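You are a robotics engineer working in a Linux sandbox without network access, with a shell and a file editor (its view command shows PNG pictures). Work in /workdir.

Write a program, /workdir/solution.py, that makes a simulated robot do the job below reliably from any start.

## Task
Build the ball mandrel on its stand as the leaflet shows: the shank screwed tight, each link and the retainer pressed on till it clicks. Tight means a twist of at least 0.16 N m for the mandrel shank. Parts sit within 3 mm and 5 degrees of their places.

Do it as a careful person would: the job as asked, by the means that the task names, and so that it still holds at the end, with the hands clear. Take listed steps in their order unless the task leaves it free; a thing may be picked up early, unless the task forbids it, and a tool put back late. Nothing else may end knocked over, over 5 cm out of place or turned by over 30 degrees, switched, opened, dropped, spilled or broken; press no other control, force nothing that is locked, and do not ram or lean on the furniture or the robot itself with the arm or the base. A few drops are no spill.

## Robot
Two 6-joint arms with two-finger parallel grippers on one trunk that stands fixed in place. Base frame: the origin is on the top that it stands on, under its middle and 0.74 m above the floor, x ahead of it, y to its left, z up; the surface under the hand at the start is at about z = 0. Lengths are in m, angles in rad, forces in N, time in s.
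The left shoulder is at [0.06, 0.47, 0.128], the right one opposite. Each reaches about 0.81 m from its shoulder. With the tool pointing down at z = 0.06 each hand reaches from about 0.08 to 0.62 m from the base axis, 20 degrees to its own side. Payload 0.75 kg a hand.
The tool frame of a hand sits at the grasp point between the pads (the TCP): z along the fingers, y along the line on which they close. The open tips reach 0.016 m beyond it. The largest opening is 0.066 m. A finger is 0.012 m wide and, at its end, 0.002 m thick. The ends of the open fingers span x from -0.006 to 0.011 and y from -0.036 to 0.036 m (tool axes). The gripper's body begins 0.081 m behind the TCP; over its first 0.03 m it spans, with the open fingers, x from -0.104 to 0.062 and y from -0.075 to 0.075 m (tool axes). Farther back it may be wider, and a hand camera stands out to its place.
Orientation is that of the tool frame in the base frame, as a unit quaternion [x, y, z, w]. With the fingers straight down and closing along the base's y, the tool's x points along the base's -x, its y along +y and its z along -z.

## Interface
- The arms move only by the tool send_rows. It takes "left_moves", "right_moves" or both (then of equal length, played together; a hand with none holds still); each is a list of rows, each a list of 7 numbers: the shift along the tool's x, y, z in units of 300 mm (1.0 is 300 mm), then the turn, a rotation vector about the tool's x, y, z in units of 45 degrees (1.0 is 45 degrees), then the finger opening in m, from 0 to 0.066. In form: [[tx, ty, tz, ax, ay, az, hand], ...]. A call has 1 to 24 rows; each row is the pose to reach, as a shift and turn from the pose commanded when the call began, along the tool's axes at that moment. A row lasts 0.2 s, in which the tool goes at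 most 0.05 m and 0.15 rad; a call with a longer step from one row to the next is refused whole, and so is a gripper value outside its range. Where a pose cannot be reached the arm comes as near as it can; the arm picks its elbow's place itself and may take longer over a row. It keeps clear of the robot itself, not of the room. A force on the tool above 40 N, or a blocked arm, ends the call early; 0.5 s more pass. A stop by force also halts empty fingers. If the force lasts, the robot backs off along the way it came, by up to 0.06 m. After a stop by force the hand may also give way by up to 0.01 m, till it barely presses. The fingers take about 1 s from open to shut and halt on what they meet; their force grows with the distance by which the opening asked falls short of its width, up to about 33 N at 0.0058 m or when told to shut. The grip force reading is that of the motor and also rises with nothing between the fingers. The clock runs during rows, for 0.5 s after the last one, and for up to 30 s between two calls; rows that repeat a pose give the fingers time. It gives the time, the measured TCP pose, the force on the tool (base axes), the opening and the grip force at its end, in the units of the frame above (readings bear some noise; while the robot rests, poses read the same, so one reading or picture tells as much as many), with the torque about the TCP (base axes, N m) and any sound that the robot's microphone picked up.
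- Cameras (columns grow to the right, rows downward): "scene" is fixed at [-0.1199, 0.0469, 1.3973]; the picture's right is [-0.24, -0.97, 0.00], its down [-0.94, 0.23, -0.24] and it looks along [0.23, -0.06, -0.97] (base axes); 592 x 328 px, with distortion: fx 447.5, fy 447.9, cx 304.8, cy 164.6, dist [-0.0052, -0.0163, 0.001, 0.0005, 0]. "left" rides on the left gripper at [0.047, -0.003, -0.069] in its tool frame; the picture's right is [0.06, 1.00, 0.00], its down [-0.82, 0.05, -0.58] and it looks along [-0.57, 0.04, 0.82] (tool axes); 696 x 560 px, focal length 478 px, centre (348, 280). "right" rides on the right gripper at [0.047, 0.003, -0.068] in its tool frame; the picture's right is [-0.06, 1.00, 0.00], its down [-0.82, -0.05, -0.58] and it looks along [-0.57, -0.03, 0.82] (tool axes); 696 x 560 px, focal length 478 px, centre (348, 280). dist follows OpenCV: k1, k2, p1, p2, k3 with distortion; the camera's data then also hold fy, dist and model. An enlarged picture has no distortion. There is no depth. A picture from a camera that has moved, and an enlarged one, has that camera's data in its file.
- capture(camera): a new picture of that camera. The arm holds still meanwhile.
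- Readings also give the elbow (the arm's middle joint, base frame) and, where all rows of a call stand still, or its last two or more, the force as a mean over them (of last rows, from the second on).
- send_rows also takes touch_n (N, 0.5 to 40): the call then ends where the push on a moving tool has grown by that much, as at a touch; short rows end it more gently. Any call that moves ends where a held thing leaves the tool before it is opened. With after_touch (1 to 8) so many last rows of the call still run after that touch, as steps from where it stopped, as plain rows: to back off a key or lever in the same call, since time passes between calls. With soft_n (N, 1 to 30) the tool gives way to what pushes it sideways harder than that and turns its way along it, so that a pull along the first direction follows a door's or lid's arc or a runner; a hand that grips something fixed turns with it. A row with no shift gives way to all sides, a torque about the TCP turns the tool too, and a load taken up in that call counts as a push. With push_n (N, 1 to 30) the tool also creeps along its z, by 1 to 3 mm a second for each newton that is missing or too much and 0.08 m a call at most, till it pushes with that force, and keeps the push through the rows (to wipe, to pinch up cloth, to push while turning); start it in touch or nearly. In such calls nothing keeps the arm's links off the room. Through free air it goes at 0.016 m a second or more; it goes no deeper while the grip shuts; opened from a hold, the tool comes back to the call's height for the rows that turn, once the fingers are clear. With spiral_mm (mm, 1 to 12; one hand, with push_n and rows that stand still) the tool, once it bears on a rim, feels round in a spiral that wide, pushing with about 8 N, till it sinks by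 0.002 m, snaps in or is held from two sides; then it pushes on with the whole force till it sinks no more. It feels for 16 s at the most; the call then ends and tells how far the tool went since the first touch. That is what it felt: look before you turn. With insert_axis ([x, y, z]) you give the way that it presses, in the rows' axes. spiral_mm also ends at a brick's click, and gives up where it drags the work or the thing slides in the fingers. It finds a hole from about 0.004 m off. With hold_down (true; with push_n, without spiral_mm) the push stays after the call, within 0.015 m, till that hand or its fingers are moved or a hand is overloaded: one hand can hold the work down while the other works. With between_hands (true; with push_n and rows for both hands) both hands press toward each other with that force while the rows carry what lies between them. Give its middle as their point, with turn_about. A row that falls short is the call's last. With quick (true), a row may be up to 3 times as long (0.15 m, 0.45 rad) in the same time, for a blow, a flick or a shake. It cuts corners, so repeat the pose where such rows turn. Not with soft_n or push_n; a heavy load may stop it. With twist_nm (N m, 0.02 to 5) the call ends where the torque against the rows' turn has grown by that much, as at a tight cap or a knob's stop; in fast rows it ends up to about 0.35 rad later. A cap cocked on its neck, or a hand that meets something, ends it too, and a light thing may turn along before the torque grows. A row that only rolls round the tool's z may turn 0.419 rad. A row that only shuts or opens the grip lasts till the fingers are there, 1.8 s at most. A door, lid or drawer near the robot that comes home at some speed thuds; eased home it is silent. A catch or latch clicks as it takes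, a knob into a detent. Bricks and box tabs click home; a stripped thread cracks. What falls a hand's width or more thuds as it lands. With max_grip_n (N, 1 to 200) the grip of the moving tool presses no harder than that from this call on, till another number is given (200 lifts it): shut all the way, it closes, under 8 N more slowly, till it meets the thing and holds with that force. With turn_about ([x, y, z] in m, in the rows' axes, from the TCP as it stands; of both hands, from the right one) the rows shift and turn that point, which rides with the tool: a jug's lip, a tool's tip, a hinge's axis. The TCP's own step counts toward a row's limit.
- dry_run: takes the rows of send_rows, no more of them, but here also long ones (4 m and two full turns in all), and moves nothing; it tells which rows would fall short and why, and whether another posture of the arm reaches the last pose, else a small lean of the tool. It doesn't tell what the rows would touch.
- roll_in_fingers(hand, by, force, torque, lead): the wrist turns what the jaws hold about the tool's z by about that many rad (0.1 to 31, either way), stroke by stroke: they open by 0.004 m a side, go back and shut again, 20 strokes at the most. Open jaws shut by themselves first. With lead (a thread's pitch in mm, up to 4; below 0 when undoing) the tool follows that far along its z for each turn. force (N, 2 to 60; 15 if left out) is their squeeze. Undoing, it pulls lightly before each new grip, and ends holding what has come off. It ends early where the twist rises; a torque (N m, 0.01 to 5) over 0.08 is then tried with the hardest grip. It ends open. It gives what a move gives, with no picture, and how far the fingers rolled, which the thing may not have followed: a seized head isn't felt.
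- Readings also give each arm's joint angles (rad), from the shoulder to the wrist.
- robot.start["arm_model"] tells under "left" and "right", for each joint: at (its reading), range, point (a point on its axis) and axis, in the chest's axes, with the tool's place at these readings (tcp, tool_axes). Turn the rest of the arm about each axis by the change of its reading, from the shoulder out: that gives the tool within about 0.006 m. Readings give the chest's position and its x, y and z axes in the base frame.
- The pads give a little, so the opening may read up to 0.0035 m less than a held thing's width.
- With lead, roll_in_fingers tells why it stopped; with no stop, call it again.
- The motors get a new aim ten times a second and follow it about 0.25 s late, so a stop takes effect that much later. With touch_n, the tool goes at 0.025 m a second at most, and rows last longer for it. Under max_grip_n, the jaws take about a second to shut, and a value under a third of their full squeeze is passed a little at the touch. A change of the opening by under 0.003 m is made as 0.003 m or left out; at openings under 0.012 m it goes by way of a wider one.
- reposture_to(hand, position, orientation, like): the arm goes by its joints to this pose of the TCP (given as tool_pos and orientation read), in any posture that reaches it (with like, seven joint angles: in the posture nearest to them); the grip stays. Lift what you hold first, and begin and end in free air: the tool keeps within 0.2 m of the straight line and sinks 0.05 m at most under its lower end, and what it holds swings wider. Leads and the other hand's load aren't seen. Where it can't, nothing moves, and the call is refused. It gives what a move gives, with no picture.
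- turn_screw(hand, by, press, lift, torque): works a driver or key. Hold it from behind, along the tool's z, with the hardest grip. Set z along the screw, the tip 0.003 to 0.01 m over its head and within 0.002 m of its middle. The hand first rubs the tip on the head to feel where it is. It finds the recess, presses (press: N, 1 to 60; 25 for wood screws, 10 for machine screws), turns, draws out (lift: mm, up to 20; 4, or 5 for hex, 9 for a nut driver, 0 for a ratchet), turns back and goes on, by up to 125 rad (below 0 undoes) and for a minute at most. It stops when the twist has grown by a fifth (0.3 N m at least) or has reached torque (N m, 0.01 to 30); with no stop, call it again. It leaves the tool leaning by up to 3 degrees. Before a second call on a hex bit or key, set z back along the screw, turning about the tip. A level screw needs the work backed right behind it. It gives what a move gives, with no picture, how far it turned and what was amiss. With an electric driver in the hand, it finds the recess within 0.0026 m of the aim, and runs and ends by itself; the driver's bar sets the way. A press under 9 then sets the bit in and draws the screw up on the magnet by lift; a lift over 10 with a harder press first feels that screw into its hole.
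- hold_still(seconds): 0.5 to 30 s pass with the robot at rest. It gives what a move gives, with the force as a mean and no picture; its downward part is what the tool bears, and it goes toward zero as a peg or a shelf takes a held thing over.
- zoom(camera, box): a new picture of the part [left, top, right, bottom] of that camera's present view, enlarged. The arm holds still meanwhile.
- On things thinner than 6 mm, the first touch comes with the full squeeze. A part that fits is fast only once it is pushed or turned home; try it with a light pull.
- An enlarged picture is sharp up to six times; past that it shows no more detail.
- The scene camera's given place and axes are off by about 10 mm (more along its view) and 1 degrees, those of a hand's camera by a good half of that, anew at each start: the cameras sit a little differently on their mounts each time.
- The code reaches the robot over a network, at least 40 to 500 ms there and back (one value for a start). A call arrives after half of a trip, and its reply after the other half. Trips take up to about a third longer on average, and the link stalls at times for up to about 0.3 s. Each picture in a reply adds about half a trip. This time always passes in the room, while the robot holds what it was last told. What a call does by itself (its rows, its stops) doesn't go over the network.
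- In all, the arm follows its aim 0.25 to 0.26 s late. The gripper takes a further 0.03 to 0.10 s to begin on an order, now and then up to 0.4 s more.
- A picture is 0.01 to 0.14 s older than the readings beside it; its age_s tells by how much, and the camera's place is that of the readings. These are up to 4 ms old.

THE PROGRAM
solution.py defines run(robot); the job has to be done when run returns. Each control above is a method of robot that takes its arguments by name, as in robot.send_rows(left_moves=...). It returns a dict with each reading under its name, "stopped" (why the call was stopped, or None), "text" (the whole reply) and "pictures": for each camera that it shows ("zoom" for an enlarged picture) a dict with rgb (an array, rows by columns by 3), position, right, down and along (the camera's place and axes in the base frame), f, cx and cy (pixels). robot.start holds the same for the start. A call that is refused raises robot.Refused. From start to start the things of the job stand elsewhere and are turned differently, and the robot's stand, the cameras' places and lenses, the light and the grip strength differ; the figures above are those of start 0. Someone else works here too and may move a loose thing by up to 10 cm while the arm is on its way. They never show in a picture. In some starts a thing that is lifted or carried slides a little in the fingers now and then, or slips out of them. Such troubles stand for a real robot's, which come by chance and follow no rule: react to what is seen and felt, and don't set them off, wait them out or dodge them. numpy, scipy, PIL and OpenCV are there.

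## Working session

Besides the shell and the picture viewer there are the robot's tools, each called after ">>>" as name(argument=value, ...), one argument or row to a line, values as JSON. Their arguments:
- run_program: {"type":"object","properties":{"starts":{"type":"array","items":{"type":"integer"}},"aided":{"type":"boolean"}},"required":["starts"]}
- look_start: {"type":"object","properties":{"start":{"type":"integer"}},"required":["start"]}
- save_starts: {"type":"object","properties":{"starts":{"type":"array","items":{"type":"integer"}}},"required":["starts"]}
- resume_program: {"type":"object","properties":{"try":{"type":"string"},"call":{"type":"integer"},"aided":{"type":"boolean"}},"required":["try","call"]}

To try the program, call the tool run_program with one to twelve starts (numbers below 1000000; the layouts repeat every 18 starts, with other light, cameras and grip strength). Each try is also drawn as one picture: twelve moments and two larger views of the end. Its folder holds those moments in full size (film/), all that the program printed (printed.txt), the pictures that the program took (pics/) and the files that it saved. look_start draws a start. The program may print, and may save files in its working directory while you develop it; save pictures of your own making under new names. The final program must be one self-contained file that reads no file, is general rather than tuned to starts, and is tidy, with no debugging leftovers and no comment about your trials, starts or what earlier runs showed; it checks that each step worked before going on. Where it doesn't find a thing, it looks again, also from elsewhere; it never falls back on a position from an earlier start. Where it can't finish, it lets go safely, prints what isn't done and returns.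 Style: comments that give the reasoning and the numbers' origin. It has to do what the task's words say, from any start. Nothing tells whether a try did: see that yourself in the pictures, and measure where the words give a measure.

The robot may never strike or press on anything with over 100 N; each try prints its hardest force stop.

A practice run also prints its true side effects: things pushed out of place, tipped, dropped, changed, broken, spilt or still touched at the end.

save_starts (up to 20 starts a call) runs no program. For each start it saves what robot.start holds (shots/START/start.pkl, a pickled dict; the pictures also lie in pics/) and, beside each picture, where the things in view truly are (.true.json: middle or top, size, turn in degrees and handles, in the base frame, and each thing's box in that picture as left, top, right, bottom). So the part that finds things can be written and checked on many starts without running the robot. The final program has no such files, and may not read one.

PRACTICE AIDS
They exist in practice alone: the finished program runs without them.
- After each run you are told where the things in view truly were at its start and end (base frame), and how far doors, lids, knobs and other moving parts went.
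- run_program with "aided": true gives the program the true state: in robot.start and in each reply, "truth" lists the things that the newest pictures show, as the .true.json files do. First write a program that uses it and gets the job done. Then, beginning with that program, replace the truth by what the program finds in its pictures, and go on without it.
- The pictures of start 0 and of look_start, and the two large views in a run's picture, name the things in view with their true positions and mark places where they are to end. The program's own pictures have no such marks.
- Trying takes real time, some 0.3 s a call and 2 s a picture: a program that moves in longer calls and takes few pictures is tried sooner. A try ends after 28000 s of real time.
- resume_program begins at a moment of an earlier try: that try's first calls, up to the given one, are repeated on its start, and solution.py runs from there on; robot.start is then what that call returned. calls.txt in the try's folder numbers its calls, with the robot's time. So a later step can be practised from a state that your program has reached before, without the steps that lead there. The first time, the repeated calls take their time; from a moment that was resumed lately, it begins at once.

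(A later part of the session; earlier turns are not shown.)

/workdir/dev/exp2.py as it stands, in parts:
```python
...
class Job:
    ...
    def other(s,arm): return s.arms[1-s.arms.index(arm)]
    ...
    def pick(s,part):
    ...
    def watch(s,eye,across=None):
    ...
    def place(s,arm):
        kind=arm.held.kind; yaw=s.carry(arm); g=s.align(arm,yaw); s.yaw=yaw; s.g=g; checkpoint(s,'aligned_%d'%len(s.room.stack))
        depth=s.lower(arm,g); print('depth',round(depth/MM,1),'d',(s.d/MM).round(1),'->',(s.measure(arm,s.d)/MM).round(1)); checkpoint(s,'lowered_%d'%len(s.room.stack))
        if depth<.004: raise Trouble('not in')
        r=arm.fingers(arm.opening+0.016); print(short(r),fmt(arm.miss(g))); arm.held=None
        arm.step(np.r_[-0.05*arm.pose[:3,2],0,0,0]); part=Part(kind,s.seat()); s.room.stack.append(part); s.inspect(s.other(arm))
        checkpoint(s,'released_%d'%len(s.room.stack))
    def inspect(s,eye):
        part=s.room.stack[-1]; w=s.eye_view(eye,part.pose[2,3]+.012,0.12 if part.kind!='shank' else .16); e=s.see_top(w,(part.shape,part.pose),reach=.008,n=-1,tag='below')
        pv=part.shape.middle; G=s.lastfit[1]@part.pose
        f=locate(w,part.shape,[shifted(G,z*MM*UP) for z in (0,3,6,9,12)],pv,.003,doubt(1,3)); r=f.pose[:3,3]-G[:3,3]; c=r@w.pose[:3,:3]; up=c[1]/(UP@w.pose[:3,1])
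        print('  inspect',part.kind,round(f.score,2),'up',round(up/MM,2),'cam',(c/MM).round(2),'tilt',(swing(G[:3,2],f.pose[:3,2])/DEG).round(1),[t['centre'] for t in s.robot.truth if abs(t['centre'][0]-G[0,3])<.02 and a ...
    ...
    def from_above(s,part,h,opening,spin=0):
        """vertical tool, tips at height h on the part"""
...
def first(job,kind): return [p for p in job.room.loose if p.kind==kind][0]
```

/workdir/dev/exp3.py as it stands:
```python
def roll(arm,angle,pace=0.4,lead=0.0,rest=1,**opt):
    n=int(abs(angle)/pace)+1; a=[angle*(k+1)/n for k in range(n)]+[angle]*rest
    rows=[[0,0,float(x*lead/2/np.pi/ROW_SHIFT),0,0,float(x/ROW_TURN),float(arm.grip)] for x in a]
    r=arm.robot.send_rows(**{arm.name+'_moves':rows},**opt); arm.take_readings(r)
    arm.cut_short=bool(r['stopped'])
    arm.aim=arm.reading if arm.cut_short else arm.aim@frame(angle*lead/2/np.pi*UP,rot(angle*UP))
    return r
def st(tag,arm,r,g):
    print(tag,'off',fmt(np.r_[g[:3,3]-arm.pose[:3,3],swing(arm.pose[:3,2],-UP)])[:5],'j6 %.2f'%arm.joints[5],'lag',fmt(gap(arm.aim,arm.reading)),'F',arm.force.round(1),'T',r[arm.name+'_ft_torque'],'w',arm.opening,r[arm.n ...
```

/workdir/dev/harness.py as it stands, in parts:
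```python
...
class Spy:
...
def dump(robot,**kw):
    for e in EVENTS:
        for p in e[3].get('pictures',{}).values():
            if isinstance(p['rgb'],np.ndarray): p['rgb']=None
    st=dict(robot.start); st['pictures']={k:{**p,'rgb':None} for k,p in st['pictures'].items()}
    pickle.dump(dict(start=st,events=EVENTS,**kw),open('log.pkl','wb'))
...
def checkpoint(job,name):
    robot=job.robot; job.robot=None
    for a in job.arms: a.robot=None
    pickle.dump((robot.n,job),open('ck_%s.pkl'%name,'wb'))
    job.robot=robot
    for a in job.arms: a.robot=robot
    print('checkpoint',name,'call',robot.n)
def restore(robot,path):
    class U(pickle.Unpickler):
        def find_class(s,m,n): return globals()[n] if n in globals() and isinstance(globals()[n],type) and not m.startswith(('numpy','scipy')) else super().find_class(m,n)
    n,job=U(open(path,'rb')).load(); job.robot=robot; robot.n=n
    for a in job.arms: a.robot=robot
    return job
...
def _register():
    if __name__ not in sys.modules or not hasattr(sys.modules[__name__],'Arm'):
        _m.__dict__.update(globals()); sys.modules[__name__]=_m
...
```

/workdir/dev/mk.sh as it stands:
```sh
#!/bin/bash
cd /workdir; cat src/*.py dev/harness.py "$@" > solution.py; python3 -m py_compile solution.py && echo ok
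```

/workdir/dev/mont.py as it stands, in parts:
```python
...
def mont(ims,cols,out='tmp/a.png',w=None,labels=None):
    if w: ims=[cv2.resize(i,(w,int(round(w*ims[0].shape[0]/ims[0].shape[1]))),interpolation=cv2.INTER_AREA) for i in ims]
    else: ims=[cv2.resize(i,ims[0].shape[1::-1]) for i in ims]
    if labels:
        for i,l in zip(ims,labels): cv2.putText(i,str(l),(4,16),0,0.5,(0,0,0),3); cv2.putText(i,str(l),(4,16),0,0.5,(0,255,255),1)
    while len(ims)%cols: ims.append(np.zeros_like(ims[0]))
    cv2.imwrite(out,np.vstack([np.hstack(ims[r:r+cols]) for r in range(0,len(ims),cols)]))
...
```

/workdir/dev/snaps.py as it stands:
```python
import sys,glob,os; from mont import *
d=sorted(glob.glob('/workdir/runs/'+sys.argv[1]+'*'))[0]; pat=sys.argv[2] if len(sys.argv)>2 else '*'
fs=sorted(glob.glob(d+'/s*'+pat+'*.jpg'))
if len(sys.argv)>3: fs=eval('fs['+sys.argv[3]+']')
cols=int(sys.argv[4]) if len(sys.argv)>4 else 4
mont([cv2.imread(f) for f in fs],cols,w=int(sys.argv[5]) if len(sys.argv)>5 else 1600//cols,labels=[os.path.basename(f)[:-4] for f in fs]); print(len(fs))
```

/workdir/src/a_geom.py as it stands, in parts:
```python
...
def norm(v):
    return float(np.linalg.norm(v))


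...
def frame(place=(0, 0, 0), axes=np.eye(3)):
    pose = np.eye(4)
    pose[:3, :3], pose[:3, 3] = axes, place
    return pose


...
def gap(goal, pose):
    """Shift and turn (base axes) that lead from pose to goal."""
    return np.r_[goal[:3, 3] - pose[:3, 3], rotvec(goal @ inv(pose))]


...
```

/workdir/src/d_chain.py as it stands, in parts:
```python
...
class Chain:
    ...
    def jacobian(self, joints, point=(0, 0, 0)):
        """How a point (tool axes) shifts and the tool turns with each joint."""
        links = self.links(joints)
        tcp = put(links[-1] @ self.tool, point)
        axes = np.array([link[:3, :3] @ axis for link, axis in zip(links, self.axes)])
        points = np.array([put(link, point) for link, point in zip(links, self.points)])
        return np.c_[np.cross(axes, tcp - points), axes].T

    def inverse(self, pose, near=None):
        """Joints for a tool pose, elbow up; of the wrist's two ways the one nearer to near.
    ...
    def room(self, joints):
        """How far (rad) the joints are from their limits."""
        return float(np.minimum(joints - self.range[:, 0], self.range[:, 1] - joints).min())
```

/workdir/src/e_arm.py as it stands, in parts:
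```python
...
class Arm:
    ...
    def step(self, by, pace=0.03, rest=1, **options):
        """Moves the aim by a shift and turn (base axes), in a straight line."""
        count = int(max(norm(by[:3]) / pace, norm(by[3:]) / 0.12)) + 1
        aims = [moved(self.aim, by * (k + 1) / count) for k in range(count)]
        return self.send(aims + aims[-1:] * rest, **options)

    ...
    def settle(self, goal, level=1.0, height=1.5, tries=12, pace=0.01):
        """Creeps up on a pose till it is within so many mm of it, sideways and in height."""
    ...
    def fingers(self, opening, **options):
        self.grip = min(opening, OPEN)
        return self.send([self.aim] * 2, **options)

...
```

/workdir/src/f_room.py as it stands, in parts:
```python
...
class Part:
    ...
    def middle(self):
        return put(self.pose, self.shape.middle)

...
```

```bash
cd /workdir && cut -c1-260 runs/016_start0/printed.txt | head -90; python3 dev/snaps.py 016
```

```text
back off [ 1.8  1.   4.4  0.1 -0.2] j6 2.69 lag [-1.2  0.7  0.6 -0.2 -0.   0.3] F [ 0.   0.3 -0.2] T [-0.01, -0.08, -0.05] w 0.0518 0.1 t 253.2 
True 7
shut off [ 0.3 -0.  16.3  0.2  0. ] j6 2.68 lag [-0.   0.2 10.8 -0.9 -0.4  0.1] F [ 4.3 -8.2 -0.5] T [0.16, 0.22, 0.02] w 0.037 32.8 t 263.1 
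  turn off [-0.2  0.4 16.6  0.4  0.2] j6 0.89 lag [-0.6  0.7 10.6 -0.8 -0.2 -0.4] F [ 0.4 -1.8 -4.9] T [-0.17, -0.02, 0.11] w 0.037 32.9 t 267.9 
  turn off [ 0.2  0.4 17.1  0.3  0.1] j6 -0.83 lag [0. 0. 0. 0. 0. 0.] F [ 0.9 -1.2  0.6] T [0.27, 0.45, -0.24] w 0.037 33.0 t 272.3 stopped in row 16 (left hand): the torque grew by the amount asked; the commanded pose is now the measured one
  below 0.94 [ 0.97 -0.03  0.69] cam [-0.84  0.51 -0.66] [ 0.7  0.7 -0.1]
  inspect shank 0.72 up 0.13 cam [-0.03  0.12  0.05] tilt [-1.6 -1.2  0. ] [[0.288, 0.028, 0.084]]
  fine off [ 0.3  0.4 17.1  0.4  0.1] j6 -0.83 lag [ 0.   0.   0.  -0.1 -0.  -1.7] F [ 2.1 -3.1  2.8] T [0.36, 0.43, -0.07] w 0.037 32.3 t 274.7 
  fine off [ 0.3  0.4 17.1  0.3  0.1] j6 -0.83 lag [ 0.   0.   0.  -0.3 -0.  -3.4] F [ 1.7 -3.2  0.7] T [0.2, 0.32, 0.24] w 0.037 32.6 t 276.5 
  fine off [ 0.3  0.4 17.1  0.3  0.1] j6 -0.85 lag [ 0.   0.   0.  -0.3 -0.1 -4.1] F [ 0.4 -1.7 -0.3] T [0.09, 0.19, 0.35] w 0.037 32.8 t 278.3 
  fine off [ 0.3  0.4 17.1  0.3  0.2] j6 -0.88 lag [ 0.   0.   0.  -0.3 -0.  -3.9] F [-1.2  1.2  0.4] T [0.08, 0.15, 0.3] w 0.037 32.6 t 280.1 
  fine off [ 0.3  0.4 17.1  0.3  0.1] j6 -0.91 lag [ 0.   0.   0.  -0.3 -0.1 -3.9] F [-1.8  2.5 -0.1] T [-0.01, 0.07, 0.35] w 0.037 32.2 t 281.8 
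  fine off [ 0.2  0.4 17.1  0.4  0. ] j6 -0.94 lag [ 0.   0.   0.  -0.2 -0.2 -4. ] F [-2.2  3.4  0.1] T [-0.17, 0.06, 0.4] w 0.037 33.5 t 283.6 
  fine off [ 0.2  0.2 17.1  0.3  0.1] j6 -0.95 lag [-0.1 -0.1 -0.1 -0.4 -0.1 -5. ] F [-3.7  4.4 -0. ] T [-0.16, -0.06, 0.56] w 0.037 32.5 t 285.4 
relax off [ 0.2  0.2 17.2  0.3  0.1] j6 -0.95 lag [-0.1 -0.1  0.  -0.  -0.  -0.1] F [-0.3  1.3  0.5] T [0.0, 0.17, -0.24] w 0.037 33.0 t 286.9 
open off [ 0.1  0.3 17.1  0.3  0. ] j6 -0.93 lag [-0.2  0.  -0.1 -0.2 -0.1 -1.5] F [0.1 0.6 0.1] T [0.16, 0.14, -0.06] w 0.056 0.1 t 288.6 
  below 0.92 [1.   0.1  0.75] cam [-0.93  0.61 -0.58] [ 0.6  0.7 -0. ]
  inspect shank 0.72 up 0.09 cam [0.05 0.08 0.  ] tilt [-1.5 -1.1  0. ] [[0.288, 0.028, 0.084]]
checkpoint tight call 183
pick ball left 30 [ 0.75  0.13  2.28 -0.77  0.35  1.18]
 seen 0.03 [-20.1  -1.7  -1.4  -0.8  -0.8   0. ]
Traceback (most recent call last):
  File "solution.py", line 1141, in run
    part=first(job,'ball'); arm=job.pick(part); checkpoint(job,'ball1'); job.place(arm)
                                ~~~~~~~~^^^^^^
  File "solution.py", line 975, in pick
    if f.score<0.4: raise Trouble('not seen')
                    ^^^^^^^^^^^^^^^^^^^^^^^^^
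<run_path>.Trouble: not seen
3
```

```bash
cd /workdir && cat >> dev/exp3.py <<'E'
def tpick(job,kind):
    for k in range(3):
        try: return job.pick(first(job,kind))
        except Trouble as e:
            print('TROUBLE',e); job.robot.capture(camera='scene')
            job.room.loose=[p for p in map(true_part,job.robot.truth) if p and p.middle[2]<.03 and norm(p.middle[:2]-job.room.stand[:2,3])>.03]
def press(job,part,h,grip=True):
    arm,g=job.from_above(part,h+.004,0.032); eye=job.other(arm); job.watch(eye); job.inspect(eye); job.g=g; checkpoint(job,'above_%d'%len(job.room.stack))
    return arm,g
E
cat > dev/run4.py <<'E'
def run(robot):
    robot=Spy(robot); _register()
    try:
        job=restore(robot,'/workdir/runs/016_start0/ck_tight.pkl')
        arm=tpick(job,'ball'); checkpoint(job,'ball1'); job.place(arm)
        arm=tpick(job,'steel link'); checkpoint(job,'link1'); job.place(arm)
    finally: dump(robot)
E
dev/mk.sh dev/exp2.py dev/exp3.py dev/run4.py
```

```text
ok
```

>>> resume_program(
  try="016_start0",
  call=183,
  aided=true,
)

```text
start 0: the program ran to its end; ended at 436 s after 115 calls; force stops 0; side effects: none; picture: runs/017_start0/film.png
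truly, at the start (base frame, m): mandrel ball middle [0.378, 0.243, 0.009], turned 76.0 degrees; mandrel ball middle [0.248, 0.221, 0.009], turned -169.0 degrees; mandrel ball middle [0.172, 0.333, 0.009], turned -177.0 degrees; mandrel shank middle [0.141, 0.006, 0.019], turned 127.0 degrees; steel mandrel link middle [0.39, -0.117, 0.01], turned -103.0 degrees; black mandrel link middle [0.383, -0.007, 0.01], turned -112.0 degrees; blue ball retainer middle [0.127, -0.337, 0.009], turned -135.0 degrees; leaflet middle [0.633, 0.098, 0.133], turned -95.0 degrees
truly, at the end (base frame, m): mandrel ball middle [0.288, 0.027, 0.109], turned 41.0 degrees; mandrel ball middle [0.248, 0.221, 0.009], turned -169.0 degrees; mandrel ball middle [0.172, 0.333, 0.009], turned -177.0 degrees; mandrel shank middle [0.288, 0.028, 0.084], turned 165.0 degrees; steel mandrel link middle [0.288, 0.028, 0.14], turned 156.0 degrees; black mandrel link middle [0.383, -0.007, 0.01], turned -112.0 degrees; blue ball retainer middle [0.127, -0.337, 0.009], turned -135.0 degrees; leaflet middle [0.633, 0.098, 0.133], turned -95.0 degrees
1 1.8  0.44 0.62 2.2 ]
 seen 0.8 [ 5.7  0.8 -1.7 -1.   0.2 -0.2]
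 seen 0.76 [ 0.1 -0.1 -1.5 -0.7  0.2 -0.1]
 at grasp True [-0.2  0.5  0.6  0.1  0.1  0.4]
 shut 0.0232 33.2  [ 0.4 -0.6  0.5  0.1  0.1  0.4]
 held 0.79 pad pt [ 3.   0.1 10.2] axis [-0.976 -0.012 -0.216] theta 77.5 w 0.0232
checkpoint link1 call 269
carry -20 [ 1.5   0.96  0.86 -1.28  1.78  1.87]
watch left 50 0.3 0.37
 hover 0.007 True 2 [-0.9  0.6  0.5 -0.1  0.4 -0.1]
 held 0.8 pad pt [ 3.   0.  10.2] axis [-0.976 -0.011 -0.217] theta 77.4 w 0.0232
  top 0.77 [-2.76 -0.1  -0.19] cam [-1.13  0.86 -2.38] [ 0.   0.1 -0.9]
  eye top 0.58 [1.7  1.01 2.61] cam [ 0.75  1.89 -2.57] [-0.5  0.4  0.1]
  eye part 0.77 cam [-2.03 -1.01  1.85] tilt [-0.6  0.8 -0. ] fix [-1.9  0.8 -0.6] cos 0.93
 hover 0.004 True 1 [ 0.2  0.1 -0.3  0.2 -0.3 -0.1]
 held 0.77 pad pt [ 3.   0.  10.3] axis [-0.976 -0.01  -0.218] theta 77.4 w 0.0232
  top 0.82 [-2.66 -0.45 -0.07] cam [-1.41  0.87 -2.13] [-0.  -0.1 -0.4]
  eye top 0.59 [1.93 1.24 2.7 ] cam [ 0.8   1.87 -2.9 ] [-0.5  0.4  0.1]
  eye part 0.81 cam [-2.05 -0.77  2.63] tilt [-0.5  0.9 -0. ] fix [-2.   0.8 -0.5] cos 0.94
 hover 0.004 True 0 [-0.6 -0.3 -0.1  0.2 -0.3  0.1]
checkpoint aligned_2 call 285
    [  1.1  -0.5 -13.9  -0.   -0.2   0. ] lag [-3.  -2.2 -4.3] [-0.4 -9.   0.4] 
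    [  1.4  -0.5 -12.8  -0.3  -0.    0.2] lag [-1.9 -2.5 -4.8] [0.2 1.9 1.4] 
    [ 0.9  0.7 -8.3  0.6 -0.1 -0.1] lag [-1.4 -1.8 -1.8] [0.  5.5 0.5] 
    [ 0.8  0.3 -8.1 -0.   0.1  0.1] lag [-0.8 -1.7 -3.1] [0.1 3.5 1. ] 
    [ 0.7  0.3 -7.1  0.   0.1 -0. ] lag [-0.3 -1.4 -5.2] [-1.2 -8.7  1. ] 
    [ 0.8 -0.6 -2.8  0.4  0.2 -0.2] lag [ 0.3 -2.1 -5.6] [-2.  -9.5  2.1] 
    [ 0.9 -0.6 -2.3  0.3  0.1 -0.2] lag [ 0.4 -2.2 -7.2] [-1.7 -1.8  2.2] 
    [ 0.9 -0.9 -1.4  0.   0.1 -0.2] lag [  0.4  -2.6 -10.6] [-2.5 -0.5  5.6] 
 held 0.55 pad pt [-1.  -0.1 14.8] axis [-0.952 -0.012 -0.304] theta 72.3 w 0.0232
  top 0.72 [-2.35 -0.71 -0.07] cam [-1.52  0.75 -1.77] [ 0.5  0.3 -0. ]
  eye top 0.51 [ 1.1  -0.03  1.93] cam [ 0.88  1.64 -1.22] [0.1 0.4 0.2]
  eye part 0.76 cam [-7.21 -3.2   2.74] tilt [ 1.3  5.7 -0. ] fix [-6.9  2.8 -2.1] cos 0.93
depth 8.6 d [-0.7 -1.2  0.5] -> [ 4.6 -3.5  2. ]
checkpoint lowered_2 call 295
 [-0.2 -1.7  1.1 -0.3  0.3 -0.3]
  below 0.53 [1.11 0.08 1.99] cam [ 0.82  1.67 -1.32] [-0.4  0.5  0.1]
  inspect steel link 0.86 up 0.87 cam [-0.12  0.82 -0.01] tilt [-0.2  0.1  0. ] [[0.288, 0.027, 0.109], [0.288, 0.028, 0.084], [0.288, 0.028, 0.14]]
checkpoint released_3 call 298
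```

```bash
cd /workdir && cut -c1-220 runs/017_start0/printed.txt | head -120; python3 dev/snaps.py 017
```

```text
pick ball left 30 [ 0.75  0.13  2.28 -0.77  0.35  1.18]
 seen 0.02 [ 1.9 10.   0.1  0.   0.1  0. ]
TROUBLE not seen
pick ball left 20 [ 0.68  0.01  2.38 -0.06  0.4   0.11]
 seen 0.94 [ 5.7  1.7  2.4 -0.1 -0.6  0. ]
 seen 0.98 [ 0.5  0.2  1.6 -0.1 -0.5  0. ]
 at grasp True [ 0.6 -0.3  0.7  0.   0.4 -0.4]
 shut 0.0356 33.1  [-0.  -0.2  0.4  0.   0.4 -0.4]
 held 0.96 pad pt [ 3.3 -0.   9.5] axis [-0.342 -0.002 -0.94 ] theta 20.0 w 0.0356
checkpoint ball1 call 208
carry -60 [ 1.09  0.3   1.58 -0.02  0.92  0.05]
watch right -120 0.3 0.23
 hover 0.007 True 3 [ 1.3  1.4  0.1  0.3  0.2 -0.3]
 held 0.95 pad pt [ 3.3 -0.1  9.5] axis [-0.342 -0.002 -0.94 ] theta 20.0 w 0.0356
  top 0.64 [ 0.17 -0.46 -1.01] cam [-0.1  -0.57  0.96] [ 0.9  0.3 -0. ]
  eye top 0.6 [3.08 1.08 0.36] cam [-1.95  1.22  2.34] [-2.2  1.1 -0.4]
  eye part 0.94 cam [-1.99 -2.24 -4.86] tilt [0.1 0.  0. ] fix [ 1.1 -1.8 -1.9] cos -0.69
 hover 0.004 True 9 [-0.6  0.4  0.4 -0.3  0.1 -0.6]
 held 0.94 pad pt [ 3.3 -0.1  9.5] axis [-0.342 -0.003 -0.94 ] theta 20.0 w 0.0356
  top 0.61 [-0.19 -0.37 -1.19] cam [-0.36 -0.87  0.84] [0.8 0.3 0. ]
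  eye top 0.6 [3.04 0.97 0.53] cam [-1.97  1.34  2.18] [-2.2  1.1 -0.4]
  eye part 0.93 cam [-1.98 -1.94 -4.7 ] tilt [ 0.1 -0.1 -0. ] fix [ 1.1 -1.8 -1.9] cos -0.69
 hover 0.004 True 2 [ 0.   0.2 -0.6 -0.3 -0.2 -0.6]
checkpoint aligned_1 call 230
    [ -0.4   1.9 -32.5   0.2   0.1  -0.3] lag [-0.8  0.4  7.6] [ 5.2 -8.9 -0.3] 
    [  1.2   0.3 -30.2  -0.1  -0.2  -0.3] lag [0.5 0.2 8.3] [ 3.3 -6.5 -2.4] 
    [  0.   -0.8 -30.1  -0.3   0.   -0.1] lag [ 0.4 -0.8  4.9] [ 0.3 -0.6 -2.8] 
    [ -0.3   0.1 -30.5  -0.1   0.1  -0.2] lag [ 0.1 -0.7  0.9] [ 1.7 -3.   0.2] 
    [  0.5   0.  -30.5  -0.1  -0.1  -0.2] lag [ 0.8 -0.8 -2.5] [-2.6  3.5 -0.6] 
    [  0.4   0.4 -27.5  -0.3  -0.3  -0.2] lag [ 1.  -0.5 -3.1] [-2.3  4.  -0.6] 
    [ -0.3   2.  -27.2   0.1   0.   -0.2] lag [ 0.7  1.4 -4.2] [-0.1 -0.2  1.8] 
    [  0.3   0.2 -24.9  -0.2  -0.2  -0.3] lag [ 0.9  1.  -1.2] [-0.3 -1.1 -0.2] 
    [  0.5  -1.2 -21.4  -0.6  -0.1   0.2] lag [ 1.4 -0.1  0.5] [ 1.6 -3.8  0.8] 
    [ -0.   -0.4 -19.5  -0.1   0.2   0.3] lag [1.  0.6 1.9] [ 2.8 -5.7  1. ] 
    [ -0.4  -0.8 -18.9  -0.1   0.1   0. ] lag [0.7 0.1 0.5] [ 2.4 -4.   0.4] 
    [ -0.2  -1.  -17.8   0.   -0.1   0.1] lag [ 0.9 -0.2 -3.7] [ 0.7 -2.1  2.3] 
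    [ -0.6   0.  -16.5  -0.   -0.2   0. ] lag [ 0.5  0.7 -7.6] [-3.   4.3  2.3] 
    [ -0.5   0.5 -12.   -0.5  -0.5   0.1] lag [ 0.5  1.3 -5.3] [-1.   0.8  1.4] 
    [-0.3  0.2 -8.6 -0.3 -0.1 -0.1] lag [ 0.9  0.9 -4.1] [ 0.8 -1.4  2.4] 
    [-0.   0.3 -7.2 -0.2 -0.2 -0.1] lag [ 1.1  1.  -4.9] [ 0.4 -1.4  2.4] 
    [-0.   0.4 -4.5 -0.1  0.2  0.1] lag [ 1.1  1.1 -4.4] [ 0.9 -2.3  2.6] 
 held 0.85 pad pt [ 3.4 -0.1  9.4] axis [-0.342 -0.003 -0.94 ] theta 20.0 w 0.0356
  top 0.68 [-0.71  0.75  0.54] cam [-0.19 -0.13 -1.14] [-0.7 -0.7  0. ]
  eye top 0.53 [ 2.79 -0.11  1.41] cam [-2.35  1.84  0.9 ] [-0.3  0.5 -0.4]
  eye part 0.93 cam [-0.48 -1.23 -3.94] tilt [0.2 0.  0. ] fix [ 0.3 -0.4 -0.5] cos -0.69
depth 23.5 d [-1.3  1.4  0.7] -> [-1.   1.2  1. ]
checkpoint lowered_1 call 249
 [-0.3  0.  -3.9 -0.2  0.3  0.1]
  below 0.68 [2.66 0.34 0.92] cam [-2.01  1.48  1.35] [-1.   0.3 -0.3]
  inspect ball 0.79 up 0.18 cam [-0.25  0.17 -4.74] tilt [ 1.1 -0.8  0. ] [[0.288, 0.027, 0.109], [0.288, 0.028, 0.084]]
checkpoint released_2 call 252
pick steel link right 78 [0.72 0.41 1.8  0.44 0.62 2.2 ]
 seen 0.8 [ 5.7  0.8 -1.7 -1.   0.2 -0.2]
 seen 0.76 [ 0.1 -0.1 -1.5 -0.7  0.2 -0.1]
 at grasp True [-0.2  0.5  0.6  0.1  0.1  0.4]
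 shut 0.0232 33.2  [ 0.4 -0.6  0.5  0.1  0.1  0.4]
 held 0.79 pad pt [ 3.   0.1 10.2] axis [-0.976 -0.012 -0.216] theta 77.5 w 0.0232
checkpoint link1 call 269
carry -20 [ 1.5   0.96  0.86 -1.28  1.78  1.87]
watch left 50 0.3 0.37
 hover 0.007 True 2 [-0.9  0.6  0.5 -0.1  0.4 -0.1]
 held 0.8 pad pt [ 3.   0.  10.2] axis [-0.976 -0.011 -0.217] theta 77.4 w 0.0232
  top 0.77 [-2.76 -0.1  -0.19] cam [-1.13  0.86 -2.38] [ 0.   0.1 -0.9]
  eye top 0.58 [1.7  1.01 2.61] cam [ 0.75  1.89 -2.57] [-0.5  0.4  0.1]
  eye part 0.77 cam [-2.03 -1.01  1.85] tilt [-0.6  0.8 -0. ] fix [-1.9  0.8 -0.6] cos 0.93
 hover 0.004 True 1 [ 0.2  0.1 -0.3  0.2 -0.3 -0.1]
 held 0.77 pad pt [ 3.   0.  10.3] axis [-0.976 -0.01  -0.218] theta 77.4 w 0.0232
  top 0.82 [-2.66 -0.45 -0.07] cam [-1.41  0.87 -2.13] [-0.  -0.1 -0.4]
  eye top 0.59 [1.93 1.24 2.7 ] cam [ 0.8   1.87 -2.9 ] [-0.5  0.4  0.1]
  eye part 0.81 cam [-2.05 -0.77  2.63] tilt [-0.5  0.9 -0. ] fix [-2.   0.8 -0.5] cos 0.94
 hover 0.004 True 0 [-0.6 -0.3 -0.1  0.2 -0.3  0.1]
checkpoint aligned_2 call 285
    [  1.1  -0.5 -13.9  -0.   -0.2   0. ] lag [-3.  -2.2 -4.3] [-0.4 -9.   0.4] 
    [  1.4  -0.5 -12.8  -0.3  -0.    0.2] lag [-1.9 -2.5 -4.8] [0.2 1.9 1.4] 
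    [ 0.9  0.7 -8.3  0.6 -0.1 -0.1] lag [-1.4 -1.8 -1.8] [0.  5.5 0.5] 
    [ 0.8  0.3 -8.1 -0.   0.1  0.1] lag [-0.8 -1.7 -3.1] [0.1 3.5 1. ] 
    [ 0.7  0.3 -7.1  0.   0.1 -0. ] lag [-0.3 -1.4 -5.2] [-1.2 -8.7  1. ] 
    [ 0.8 -0.6 -2.8  0.4  0.2 -0.2] lag [ 0.3 -2.1 -5.6] [-2.  -9.5  2.1] 
    [ 0.9 -0.6 -2.3  0.3  0.1 -0.2] lag [ 0.4 -2.2 -7.2] [-1.7 -1.8  2.2] 
    [ 0.9 -0.9 -1.4  0.   0.1 -0.2] lag [  0.4  -2.6 -10.6] [-2.5 -0.5  5.6] 
 held 0.55 pad pt [-1.  -0.1 14.8] axis [-0.952 -0.012 -0.304] theta 72.3 w 0.0232
  top 0.72 [-2.35 -0.71 -0.07] cam [-1.52  0.75 -1.77] [ 0.5  0.3 -0. ]
  eye top 0.51 [ 1.1  -0.03  1.93] cam [ 0.88  1.64 -1.22] [0.1 0.4 0.2]
  eye part 0.76 cam [-7.21 -3.2   2.74] tilt [ 1.3  5.7 -0. ] fix [-6.9  2.8 -2.1] cos 0.93
depth 8.6 d [-0.7 -1.2  0.5] -> [ 4.6 -3.5  2. ]
checkpoint lowered_2 call 295
 [-0.2 -1.7  1.1 -0.3  0.3 -0.3]
  below 0.53 [1.11 0.08 1.99] cam [ 0.82  1.67 -1.32] [-0.4  0.5  0.1]
  inspect steel link 0.86 up 0.87 cam [-0.12  0.82 -0.01] tilt [-0.2  0.1  0. ] [[0.288, 0.027, 0.109], [0.288, 0.028, 0.084], [0.288, 0.028, 0.14]]
checkpoint released_3 call 298
23
```

```bash
cd /workdir && python3 dev/snaps.py 017 '*' '[7,9,10,11,12,13,16,17,18,20,21,22]' 4 2>/dev/null || python3 - <<'E'
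import sys; sys.path.insert(0,'dev')
from mont import *
import glob,os
fs=sorted(glob.glob('runs/017_start0/s*.jpg')); print([os.path.basename(f) for f in fs])
fs=[fs[i] for i in (7,8,9,10,11,12,16,17,18,20,21,22)]
mont([cv2.imread(f) for f in fs],4,w=450,labels=[os.path.basename(f)[:-4] for f in fs])
E
cat dev/mont.py
```

```text
['s001_pre.jpg', 's002_pre.jpg', 's003_pre.jpg', 's004_at.jpg', 's005_held.jpg', 's006_own.jpg', 's007_eye.jpg', 's008_own.jpg', 's009_eye.jpg', 's010_own.jpg', 's011_eye.jpg', 's012_inspect.jpg', 's013_pre.jpg', 's014_pre.jpg', 's015_at.jpg', 's016_held.jpg', 's017_own.jpg', 's018_eye.jpg', 's019_own.jpg', 's020_eye.jpg', 's021_own.jpg', 's022_eye.jpg', 's023_inspect.jpg']
import cv2,numpy as np,sys,pickle
def mont(ims,cols,out='tmp/a.png',w=None,labels=None):
    if w: ims=[cv2.resize(i,(w,int(round(w*ims[0].shape[0]/ims[0].shape[1]))),interpolation=cv2.INTER_AREA) for i in ims]
    else: ims=[cv2.resize(i,ims[0].shape[1::-1]) for i in ims]
    if labels:
        for i,l in zip(ims,labels): cv2.putText(i,str(l),(4,16),0,0.5,(0,0,0),3); cv2.putText(i,str(l),(4,16),0,0.5,(0,255,255),1)
    while len(ims)%cols: ims.append(np.zeros_like(ims[0]))
    cv2.imwrite(out,np.vstack([np.hstack(ims[r:r+cols]) for r in range(0,len(ims),cols)]))
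if __name__=='__main__':
    L=pickle.load(open(sys.argv[1]+'/log.pkl','rb'))
    idx=eval(sys.argv[2]); idx=[i for i in idx if i<len(L)]
    mont([np.ascontiguousarray(L[i]['pic']['rgb'][...,::-1]) for i in idx],int(sys.argv[3]),w=int(sys.argv[4]),labels=['%d %s'%(i,L[i]['tag']) for i in idx])
```

View /workdir/tmp/a.png

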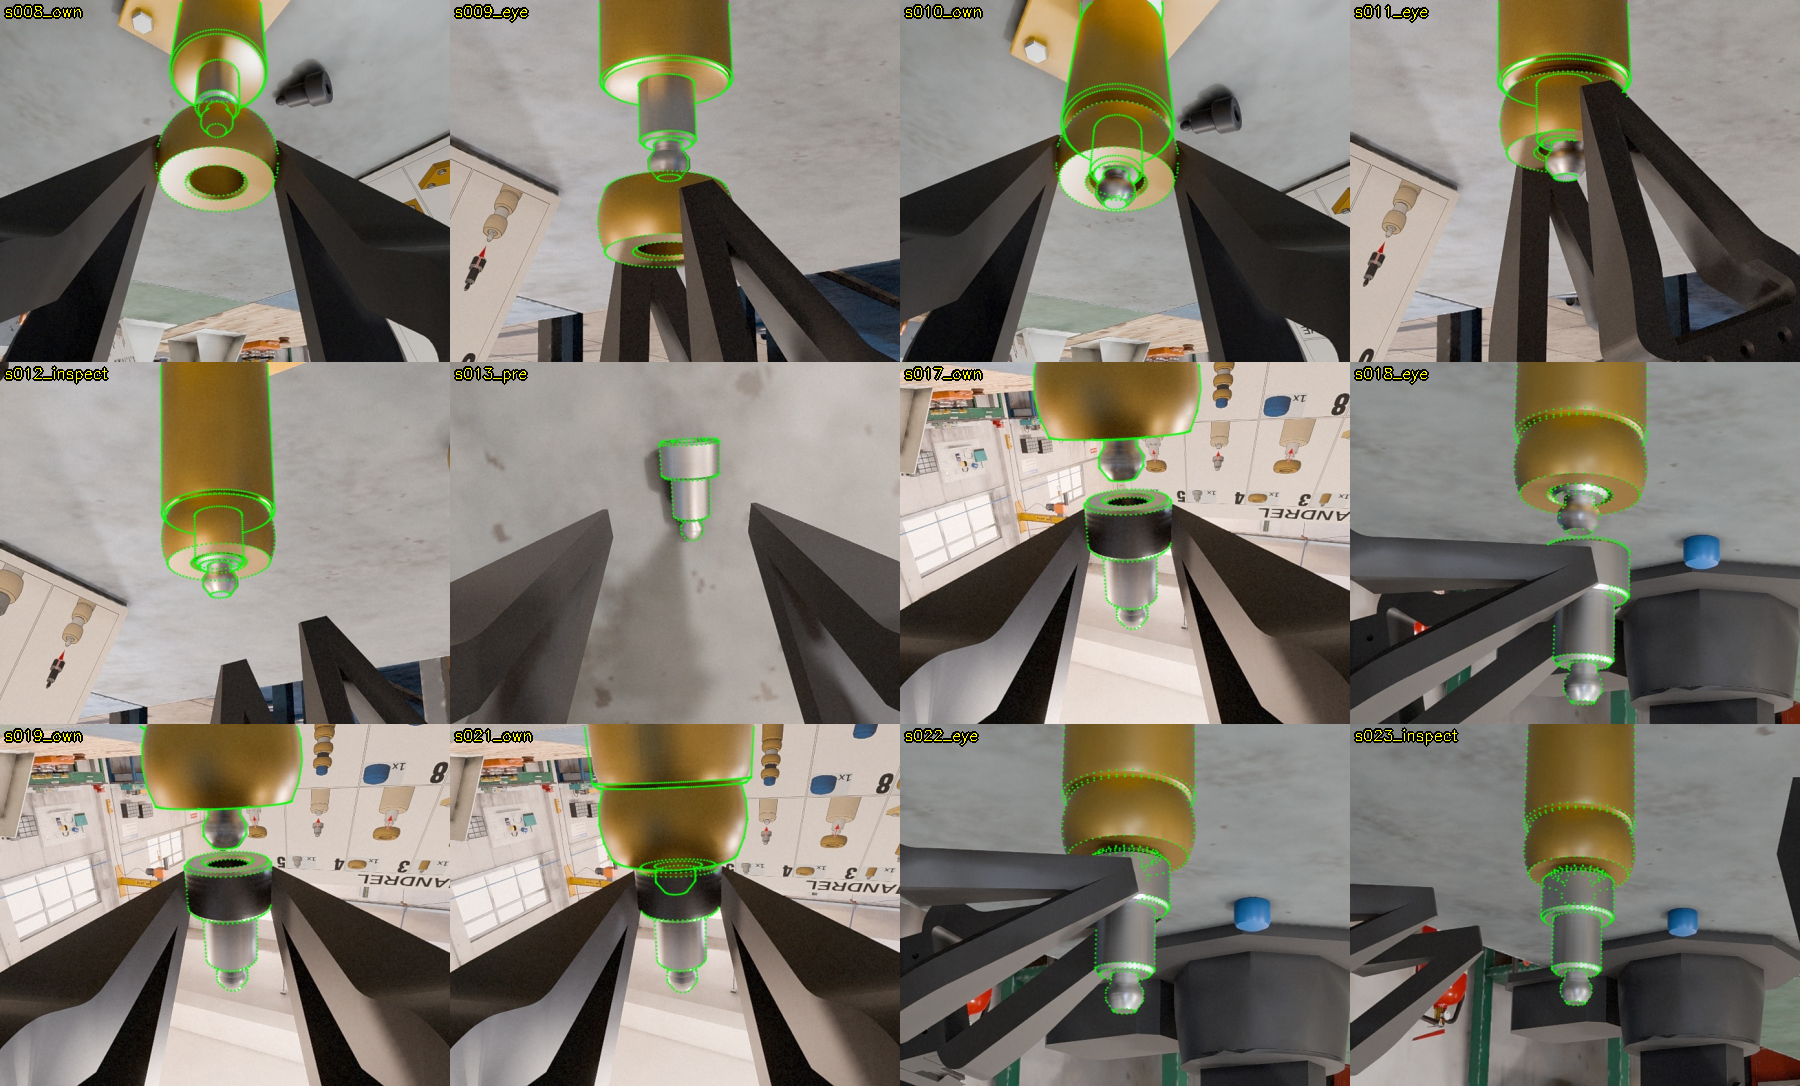

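```bash
cd /workdir && cat > dev/run4.py <<'E'
def jl(arm,r):
    q=arm.chain.inverse(arm.reading,arm.read_joints); a=arm.chain.inverse(arm.aim,q); J=arm.chain.jacobian(q)
    print('     lag',((a-q)*1e3).round(0),'tau',(-J.T@np.r_[r[arm.name+'_ft_force'],r[arm.name+'_ft_torque']]).round(2))
def run(robot):
    robot=Spy(robot); _register()
    try:
        job=restore(robot,'/workdir/runs/017_start0/ck_released_3.pkl'); part=job.room.stack[-1]
        arm,g=press(job,part,.014); eye=job.other(arm)
        st('shut',arm,arm.fingers(0),g)
        for k in range(14):
            r=arm.step(np.r_[0,0,-.005,0,0,0],pace=.002,rest=3); st('push',arm,r,g); jl(arm,r)
            if 'click' in r['text'] or arm.cut_short or arm.force[2]>30: break
        job.inspect(eye)
        r=arm.step(gap(arm.reading,arm.aim),pace=.006); st('relax',arm,r,g)
        st('open',arm,arm.fingers(0.032),g); job.inspect(eye); arm.step(np.r_[0,0,.05,0,0,0]); job.inspect(eye); checkpoint(job,'pressed1')
    finally: dump(robot)
E
dev/mk.sh dev/exp2.py dev/exp3.py dev/run4.py
```

```text
ok
```

>>> resume_program(
  try="017_start0",
  call=298,
  aided=true,
)

```text
start 0: the program ran to its end; ended at 480 s after 28 calls; force stops 0; side effects: none; picture: runs/018_start0/film.png
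truly, at the start (base frame, m): mandrel ball middle [0.378, 0.243, 0.009], turned 76.0 degrees; mandrel ball middle [0.248, 0.221, 0.009], turned -169.0 degrees; mandrel ball middle [0.172, 0.333, 0.009], turned -177.0 degrees; mandrel shank middle [0.141, 0.006, 0.019], turned 127.0 degrees; steel mandrel link middle [0.39, -0.117, 0.01], turned -103.0 degrees; black mandrel link middle [0.383, -0.007, 0.01], turned -112.0 degrees; blue ball retainer middle [0.127, -0.337, 0.009], turned -135.0 degrees; leaflet middle [0.633, 0.098, 0.133], turned -95.0 degrees
truly, at the end (base frame, m): mandrel ball middle [0.288, 0.028, 0.109], turned 41.0 degrees; mandrel ball middle [0.248, 0.221, 0.009], turned -169.0 degrees; mandrel ball middle [0.172, 0.333, 0.009], turned -177.0 degrees; mandrel shank middle [0.288, 0.028, 0.084], turned 165.0 degrees; steel mandrel link middle [0.288, 0.028, 0.139], turned 144.0 degrees; black mandrel link middle [0.383, -0.007, 0.01], turned -112.0 degrees; blue ball retainer middle [0.127, -0.337, 0.009], turned -135.0 degrees; leaflet middle [0.633, 0.098, 0.133], turned -95.0 degrees
.25, -0.01, -0.01] w 0.0146 32.8 t 461.4 
     lag [  3.   6.   9.  -1.  -4. -29.] tau [ 0.24  4.56  4.34  0.03  1.25 -0.01]
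push off [0.2 0.3 1.5 0.4 0.1] j6 0.04 lag [ -1.4   0.2 -10.7   0.7   0.5  -1.8] F [ 2.8 -3.7 12.9] T [0.3, 0.03, -0.02] w 0.0146 33.1 t 463.4 
     lag [  2.  13.  14.   1. -10. -30.] tau [-0.09  5.37  4.04 -0.1   0.49 -0.  ]
push off [0.3 0.4 1.7 1.  0.4] j6 0.04 lag [ -1.4   0.2 -15.4   1.3   0.8  -1.9] F [ 2.2 -3.3 16.3] T [0.28, 0.01, -0.03] w 0.0146 32.9 t 465.5 
     lag [  2.  24.  12.   1.  -7. -32.] tau [ 0.15  7.62  5.33 -0.06  0.43  0.01]
push off [0.  0.6 2.9 1.2 0.4] j6 0.04 lag [ -1.6   0.4 -19.2   1.5   0.8  -1.9] F [ 0.3  0.9 19.1] T [0.29, 0.03, -0.02] w 0.0146 33.1 t 467.5 heard: snap
     lag [  3.  27.  19.  -1. -14. -32.] tau [-0.14  8.97  4.99 -0.2  -0.6  -0.  ]
push off [-0.3  1.1  4.8  1.7  0.7] j6 0.03 lag [ -1.9   0.9 -22.2   2.    1.1  -1.8] F [-0.5  1.2 22.4] T [0.38, -0.06, 0.0] w 0.0146 33.4 t 469.5 
     lag [  3.  34.  19.  -0. -11. -30.] tau [ 0.13 10.71  6.05 -0.03 -0.61 -0.02]
push off [-0.1  0.9  5.   1.9  0.8] j6 0.03 lag [ -1.8   0.7 -27.    2.2   1.3  -1.8] F [-2.   4.6 25.9] T [0.41, -0.06, 0.01] w 0.0146 33.2 t 471.4 
     lag [  2.  41.  24.   0. -18. -31.] tau [-0.01 12.15  5.94 -0.09 -1.48 -0.03]
push off [-0.1  0.8  5.   2.4  0.9] j6 0.03 lag [ -1.8   0.6 -31.9   2.6   1.4  -2. ] F [-1.2  2.9 33.1] T [0.62, -0.05, 0.01] w 0.0146 33.2 t 473.4 
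     lag [  3.  50.  24.  -2. -20. -33.] tau [ 0.19 15.88  8.95 -0.07 -0.95 -0.04]
  below 0.62 [ 1.59 -2.33  2.33] cam [-0.36  1.29 -3.4 ] [ 0.8  0.3 -0.1]
  inspect steel link 0.83 up -0.11 cam [-0.24 -0.1   2.58] tilt [0.3 0.6 0. ] [[0.288, 0.028, 0.109], [0.288, 0.028, 0.084], [0.288, 0.028, 0.139]]
relax off [0.  0.8 4.9 2.3 1.1] j6 0.05 lag [ 0.2  0.  -0.1 -0.1  0.1 -0.8] F [-2.2  3.1  0.4] T [-0.02, -0.28, -0.08] w 0.0146 33.0 t 476.3 
open off [0.6 0.5 4.7 2.4 0.9] j6 0.06 lag [ 0.7 -0.3 -0.3 -0.1 -0.1 -1.3] F [-2.2  4.2 -2. ] T [-0.15, -0.16, -0.02] w 0.0316 0.1 t 477.7 
  below 0.62 [ 1.48 -2.25  2.53] cam [-0.29  1.52 -3.36] [ 0.8  0.2 -0.1]
  inspect steel link 0.82 up -0.27 cam [-0.28 -0.26  2.27] tilt [-0.2  0.1  0. ] [[0.288, 0.028, 0.109], [0.288, 0.028, 0.084], [0.288, 0.028, 0.139]]
  below 0.63 [ 1.42 -2.01  2.34] cam [-0.35  1.42 -3.06] [ 0.8  0.3 -0.1]
  inspect steel link 0.86 up -0.17 cam [-0.22 -0.16  2.1 ] tilt [-0.1  0.2  0. ] [[0.288, 0.028, 0.109], [0.288, 0.028, 0.084], [0.288, 0.028, 0.139]]
checkpoint pressed1 call 326
```

```bash
cd /workdir && cut -c1-260 runs/018_start0/printed.txt | head -120; python3 dev/snaps.py 018
```

```text
 part on stack 0.88 [-0.1  0.4  0.8 -0.1 -0.4  0. ] [-0.008  0.002  1.   ]
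above True [ -0.4   0.4 -10.5  -0.2   0.1  -0.1]
 part on stack 0.89 [-0.4  0.2  1.  -0.1 -0.5  0. ] [-0.008  0.002  1.   ]
down True [-0.1  0.4  0.9 -0.  -0.1 -0.1] [ 1.09  0.52  1.08 -0.    1.55  0.04]
watch right -60 0.3 0.3
  below 0.63 [ 1.37 -1.9   2.22] cam [-0.34  1.34 -2.91] [ 0.7  0.1 -0.1]
  inspect steel link 0.75 up 0.92 cam [-0.32  0.87  1.45] tilt [-0.4  0.2  0. ] [[0.288, 0.028, 0.109], [0.288, 0.028, 0.084], [0.288, 0.028, 0.14]]
checkpoint above_3 call 312
shut off [ 0.5  0.3  1.2 -0.2 -0.2] j6 0.04 lag [-1.1  0.1 -1.   0.1  0.2 -1.7] F [-2.2  4.3 -0.4] T [-0.12, -0.19, 0.05] w 0.0146 32.8 t 459.5 
push off [ 0.2  0.5  1.6  0.1 -0.2] j6 0.04 lag [-1.5  0.3 -5.7  0.4  0.3 -1.8] F [ 3.9 -6.2 10.8] T [0.25, -0.01, -0.01] w 0.0146 32.8 t 461.4 
     lag [  3.   6.   9.  -1.  -4. -29.] tau [ 0.24  4.56  4.34  0.03  1.25 -0.01]
push off [0.2 0.3 1.5 0.4 0.1] j6 0.04 lag [ -1.4   0.2 -10.7   0.7   0.5  -1.8] F [ 2.8 -3.7 12.9] T [0.3, 0.03, -0.02] w 0.0146 33.1 t 463.4 
     lag [  2.  13.  14.   1. -10. -30.] tau [-0.09  5.37  4.04 -0.1   0.49 -0.  ]
push off [0.3 0.4 1.7 1.  0.4] j6 0.04 lag [ -1.4   0.2 -15.4   1.3   0.8  -1.9] F [ 2.2 -3.3 16.3] T [0.28, 0.01, -0.03] w 0.0146 32.9 t 465.5 
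     lag [  2.  24.  12.   1.  -7. -32.] tau [ 0.15  7.62  5.33 -0.06  0.43  0.01]
push off [0.  0.6 2.9 1.2 0.4] j6 0.04 lag [ -1.6   0.4 -19.2   1.5   0.8  -1.9] F [ 0.3  0.9 19.1] T [0.29, 0.03, -0.02] w 0.0146 33.1 t 467.5 heard: snap
     lag [  3.  27.  19.  -1. -14. -32.] tau [-0.14  8.97  4.99 -0.2  -0.6  -0.  ]
push off [-0.3  1.1  4.8  1.7  0.7] j6 0.03 lag [ -1.9   0.9 -22.2   2.    1.1  -1.8] F [-0.5  1.2 22.4] T [0.38, -0.06, 0.0] w 0.0146 33.4 t 469.5 
     lag [  3.  34.  19.  -0. -11. -30.] tau [ 0.13 10.71  6.05 -0.03 -0.61 -0.02]
push off [-0.1  0.9  5.   1.9  0.8] j6 0.03 lag [ -1.8   0.7 -27.    2.2   1.3  -1.8] F [-2.   4.6 25.9] T [0.41, -0.06, 0.01] w 0.0146 33.2 t 471.4 
     lag [  2.  41.  24.   0. -18. -31.] tau [-0.01 12.15  5.94 -0.09 -1.48 -0.03]
push off [-0.1  0.8  5.   2.4  0.9] j6 0.03 lag [ -1.8   0.6 -31.9   2.6   1.4  -2. ] F [-1.2  2.9 33.1] T [0.62, -0.05, 0.01] w 0.0146 33.2 t 473.4 
     lag [  3.  50.  24.  -2. -20. -33.] tau [ 0.19 15.88  8.95 -0.07 -0.95 -0.04]
  below 0.62 [ 1.59 -2.33  2.33] cam [-0.36  1.29 -3.4 ] [ 0.8  0.3 -0.1]
  inspect steel link 0.83 up -0.11 cam [-0.24 -0.1   2.58] tilt [0.3 0.6 0. ] [[0.288, 0.028, 0.109], [0.288, 0.028, 0.084], [0.288, 0.028, 0.139]]
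relax off [0.  0.8 4.9 2.3 1.1] j6 0.05 lag [ 0.2  0.  -0.1 -0.1  0.1 -0.8] F [-2.2  3.1  0.4] T [-0.02, -0.28, -0.08] w 0.0146 33.0 t 476.3 
open off [0.6 0.5 4.7 2.4 0.9] j6 0.06 lag [ 0.7 -0.3 -0.3 -0.1 -0.1 -1.3] F [-2.2  4.2 -2. ] T [-0.15, -0.16, -0.02] w 0.0316 0.1 t 477.7 
  below 0.62 [ 1.48 -2.25  2.53] cam [-0.29  1.52 -3.36] [ 0.8  0.2 -0.1]
  inspect steel link 0.82 up -0.27 cam [-0.28 -0.26  2.27] tilt [-0.2  0.1  0. ] [[0.288, 0.028, 0.109], [0.288, 0.028, 0.084], [0.288, 0.028, 0.139]]
  below 0.63 [ 1.42 -2.01  2.34] cam [-0.35  1.42 -3.06] [ 0.8  0.3 -0.1]
  inspect steel link 0.86 up -0.17 cam [-0.22 -0.16  2.1 ] tilt [-0.1  0.2  0. ] [[0.288, 0.028, 0.109], [0.288, 0.028, 0.084], [0.288, 0.028, 0.139]]
checkpoint pressed1 call 326
6
```

```bash
cd /workdir && cat > dev/run4.py <<'E'
def push(job,arm,g):
    eye=job.other(arm)
    for k in range(14):
        r=arm.step(np.r_[0,0,-.005,0,0,0],pace=.002,rest=3); st('push',arm,r,g)
        if 'heard' in r['text'] or arm.cut_short or arm.force[2]>32: break
    job.inspect(eye)
    r=arm.step(gap(arm.reading,arm.aim),pace=.006); st('relax',arm,r,g)
def run(robot):
    robot=Spy(robot); _register()
    try:
        job=restore(robot,'/workdir/runs/018_start0/ck_pressed1.pkl')
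        arm=tpick(job,'ball'); job.place(arm)
        arm=tpick(job,'black link'); job.place(arm); part=job.room.stack[-1]
        arm,g=press(job,part,.012); eye=job.other(arm)
        st('shut',arm,arm.fingers(0),g); push(job,arm,g)
        st('open',arm,arm.fingers(0.032),g); arm.step(np.r_[0,0,.05,0,0,0]); job.inspect(eye); checkpoint(job,'pressed2')
        arm=tpick(job,'ball'); job.place(arm)
        arm=tpick(job,'retainer'); job.place(arm); part=job.room.stack[-1]
        arm,g=job.from_above(part,.023,0.03); eye=job.other(arm); job.watch(eye); job.inspect(eye); job.g=g; checkpoint(job,'above_ret')
        arm.fingers(0); g=g@frame([-.0037,0,0]); arm.settle(g,.6,2); push(job,arm,g); arm.step(np.r_[0,0,.03,0,0,0]); job.inspect(eye)
    finally: dump(robot)
E
dev/mk.sh dev/exp2.py dev/exp3.py dev/run4.py
```

```text
ok
```

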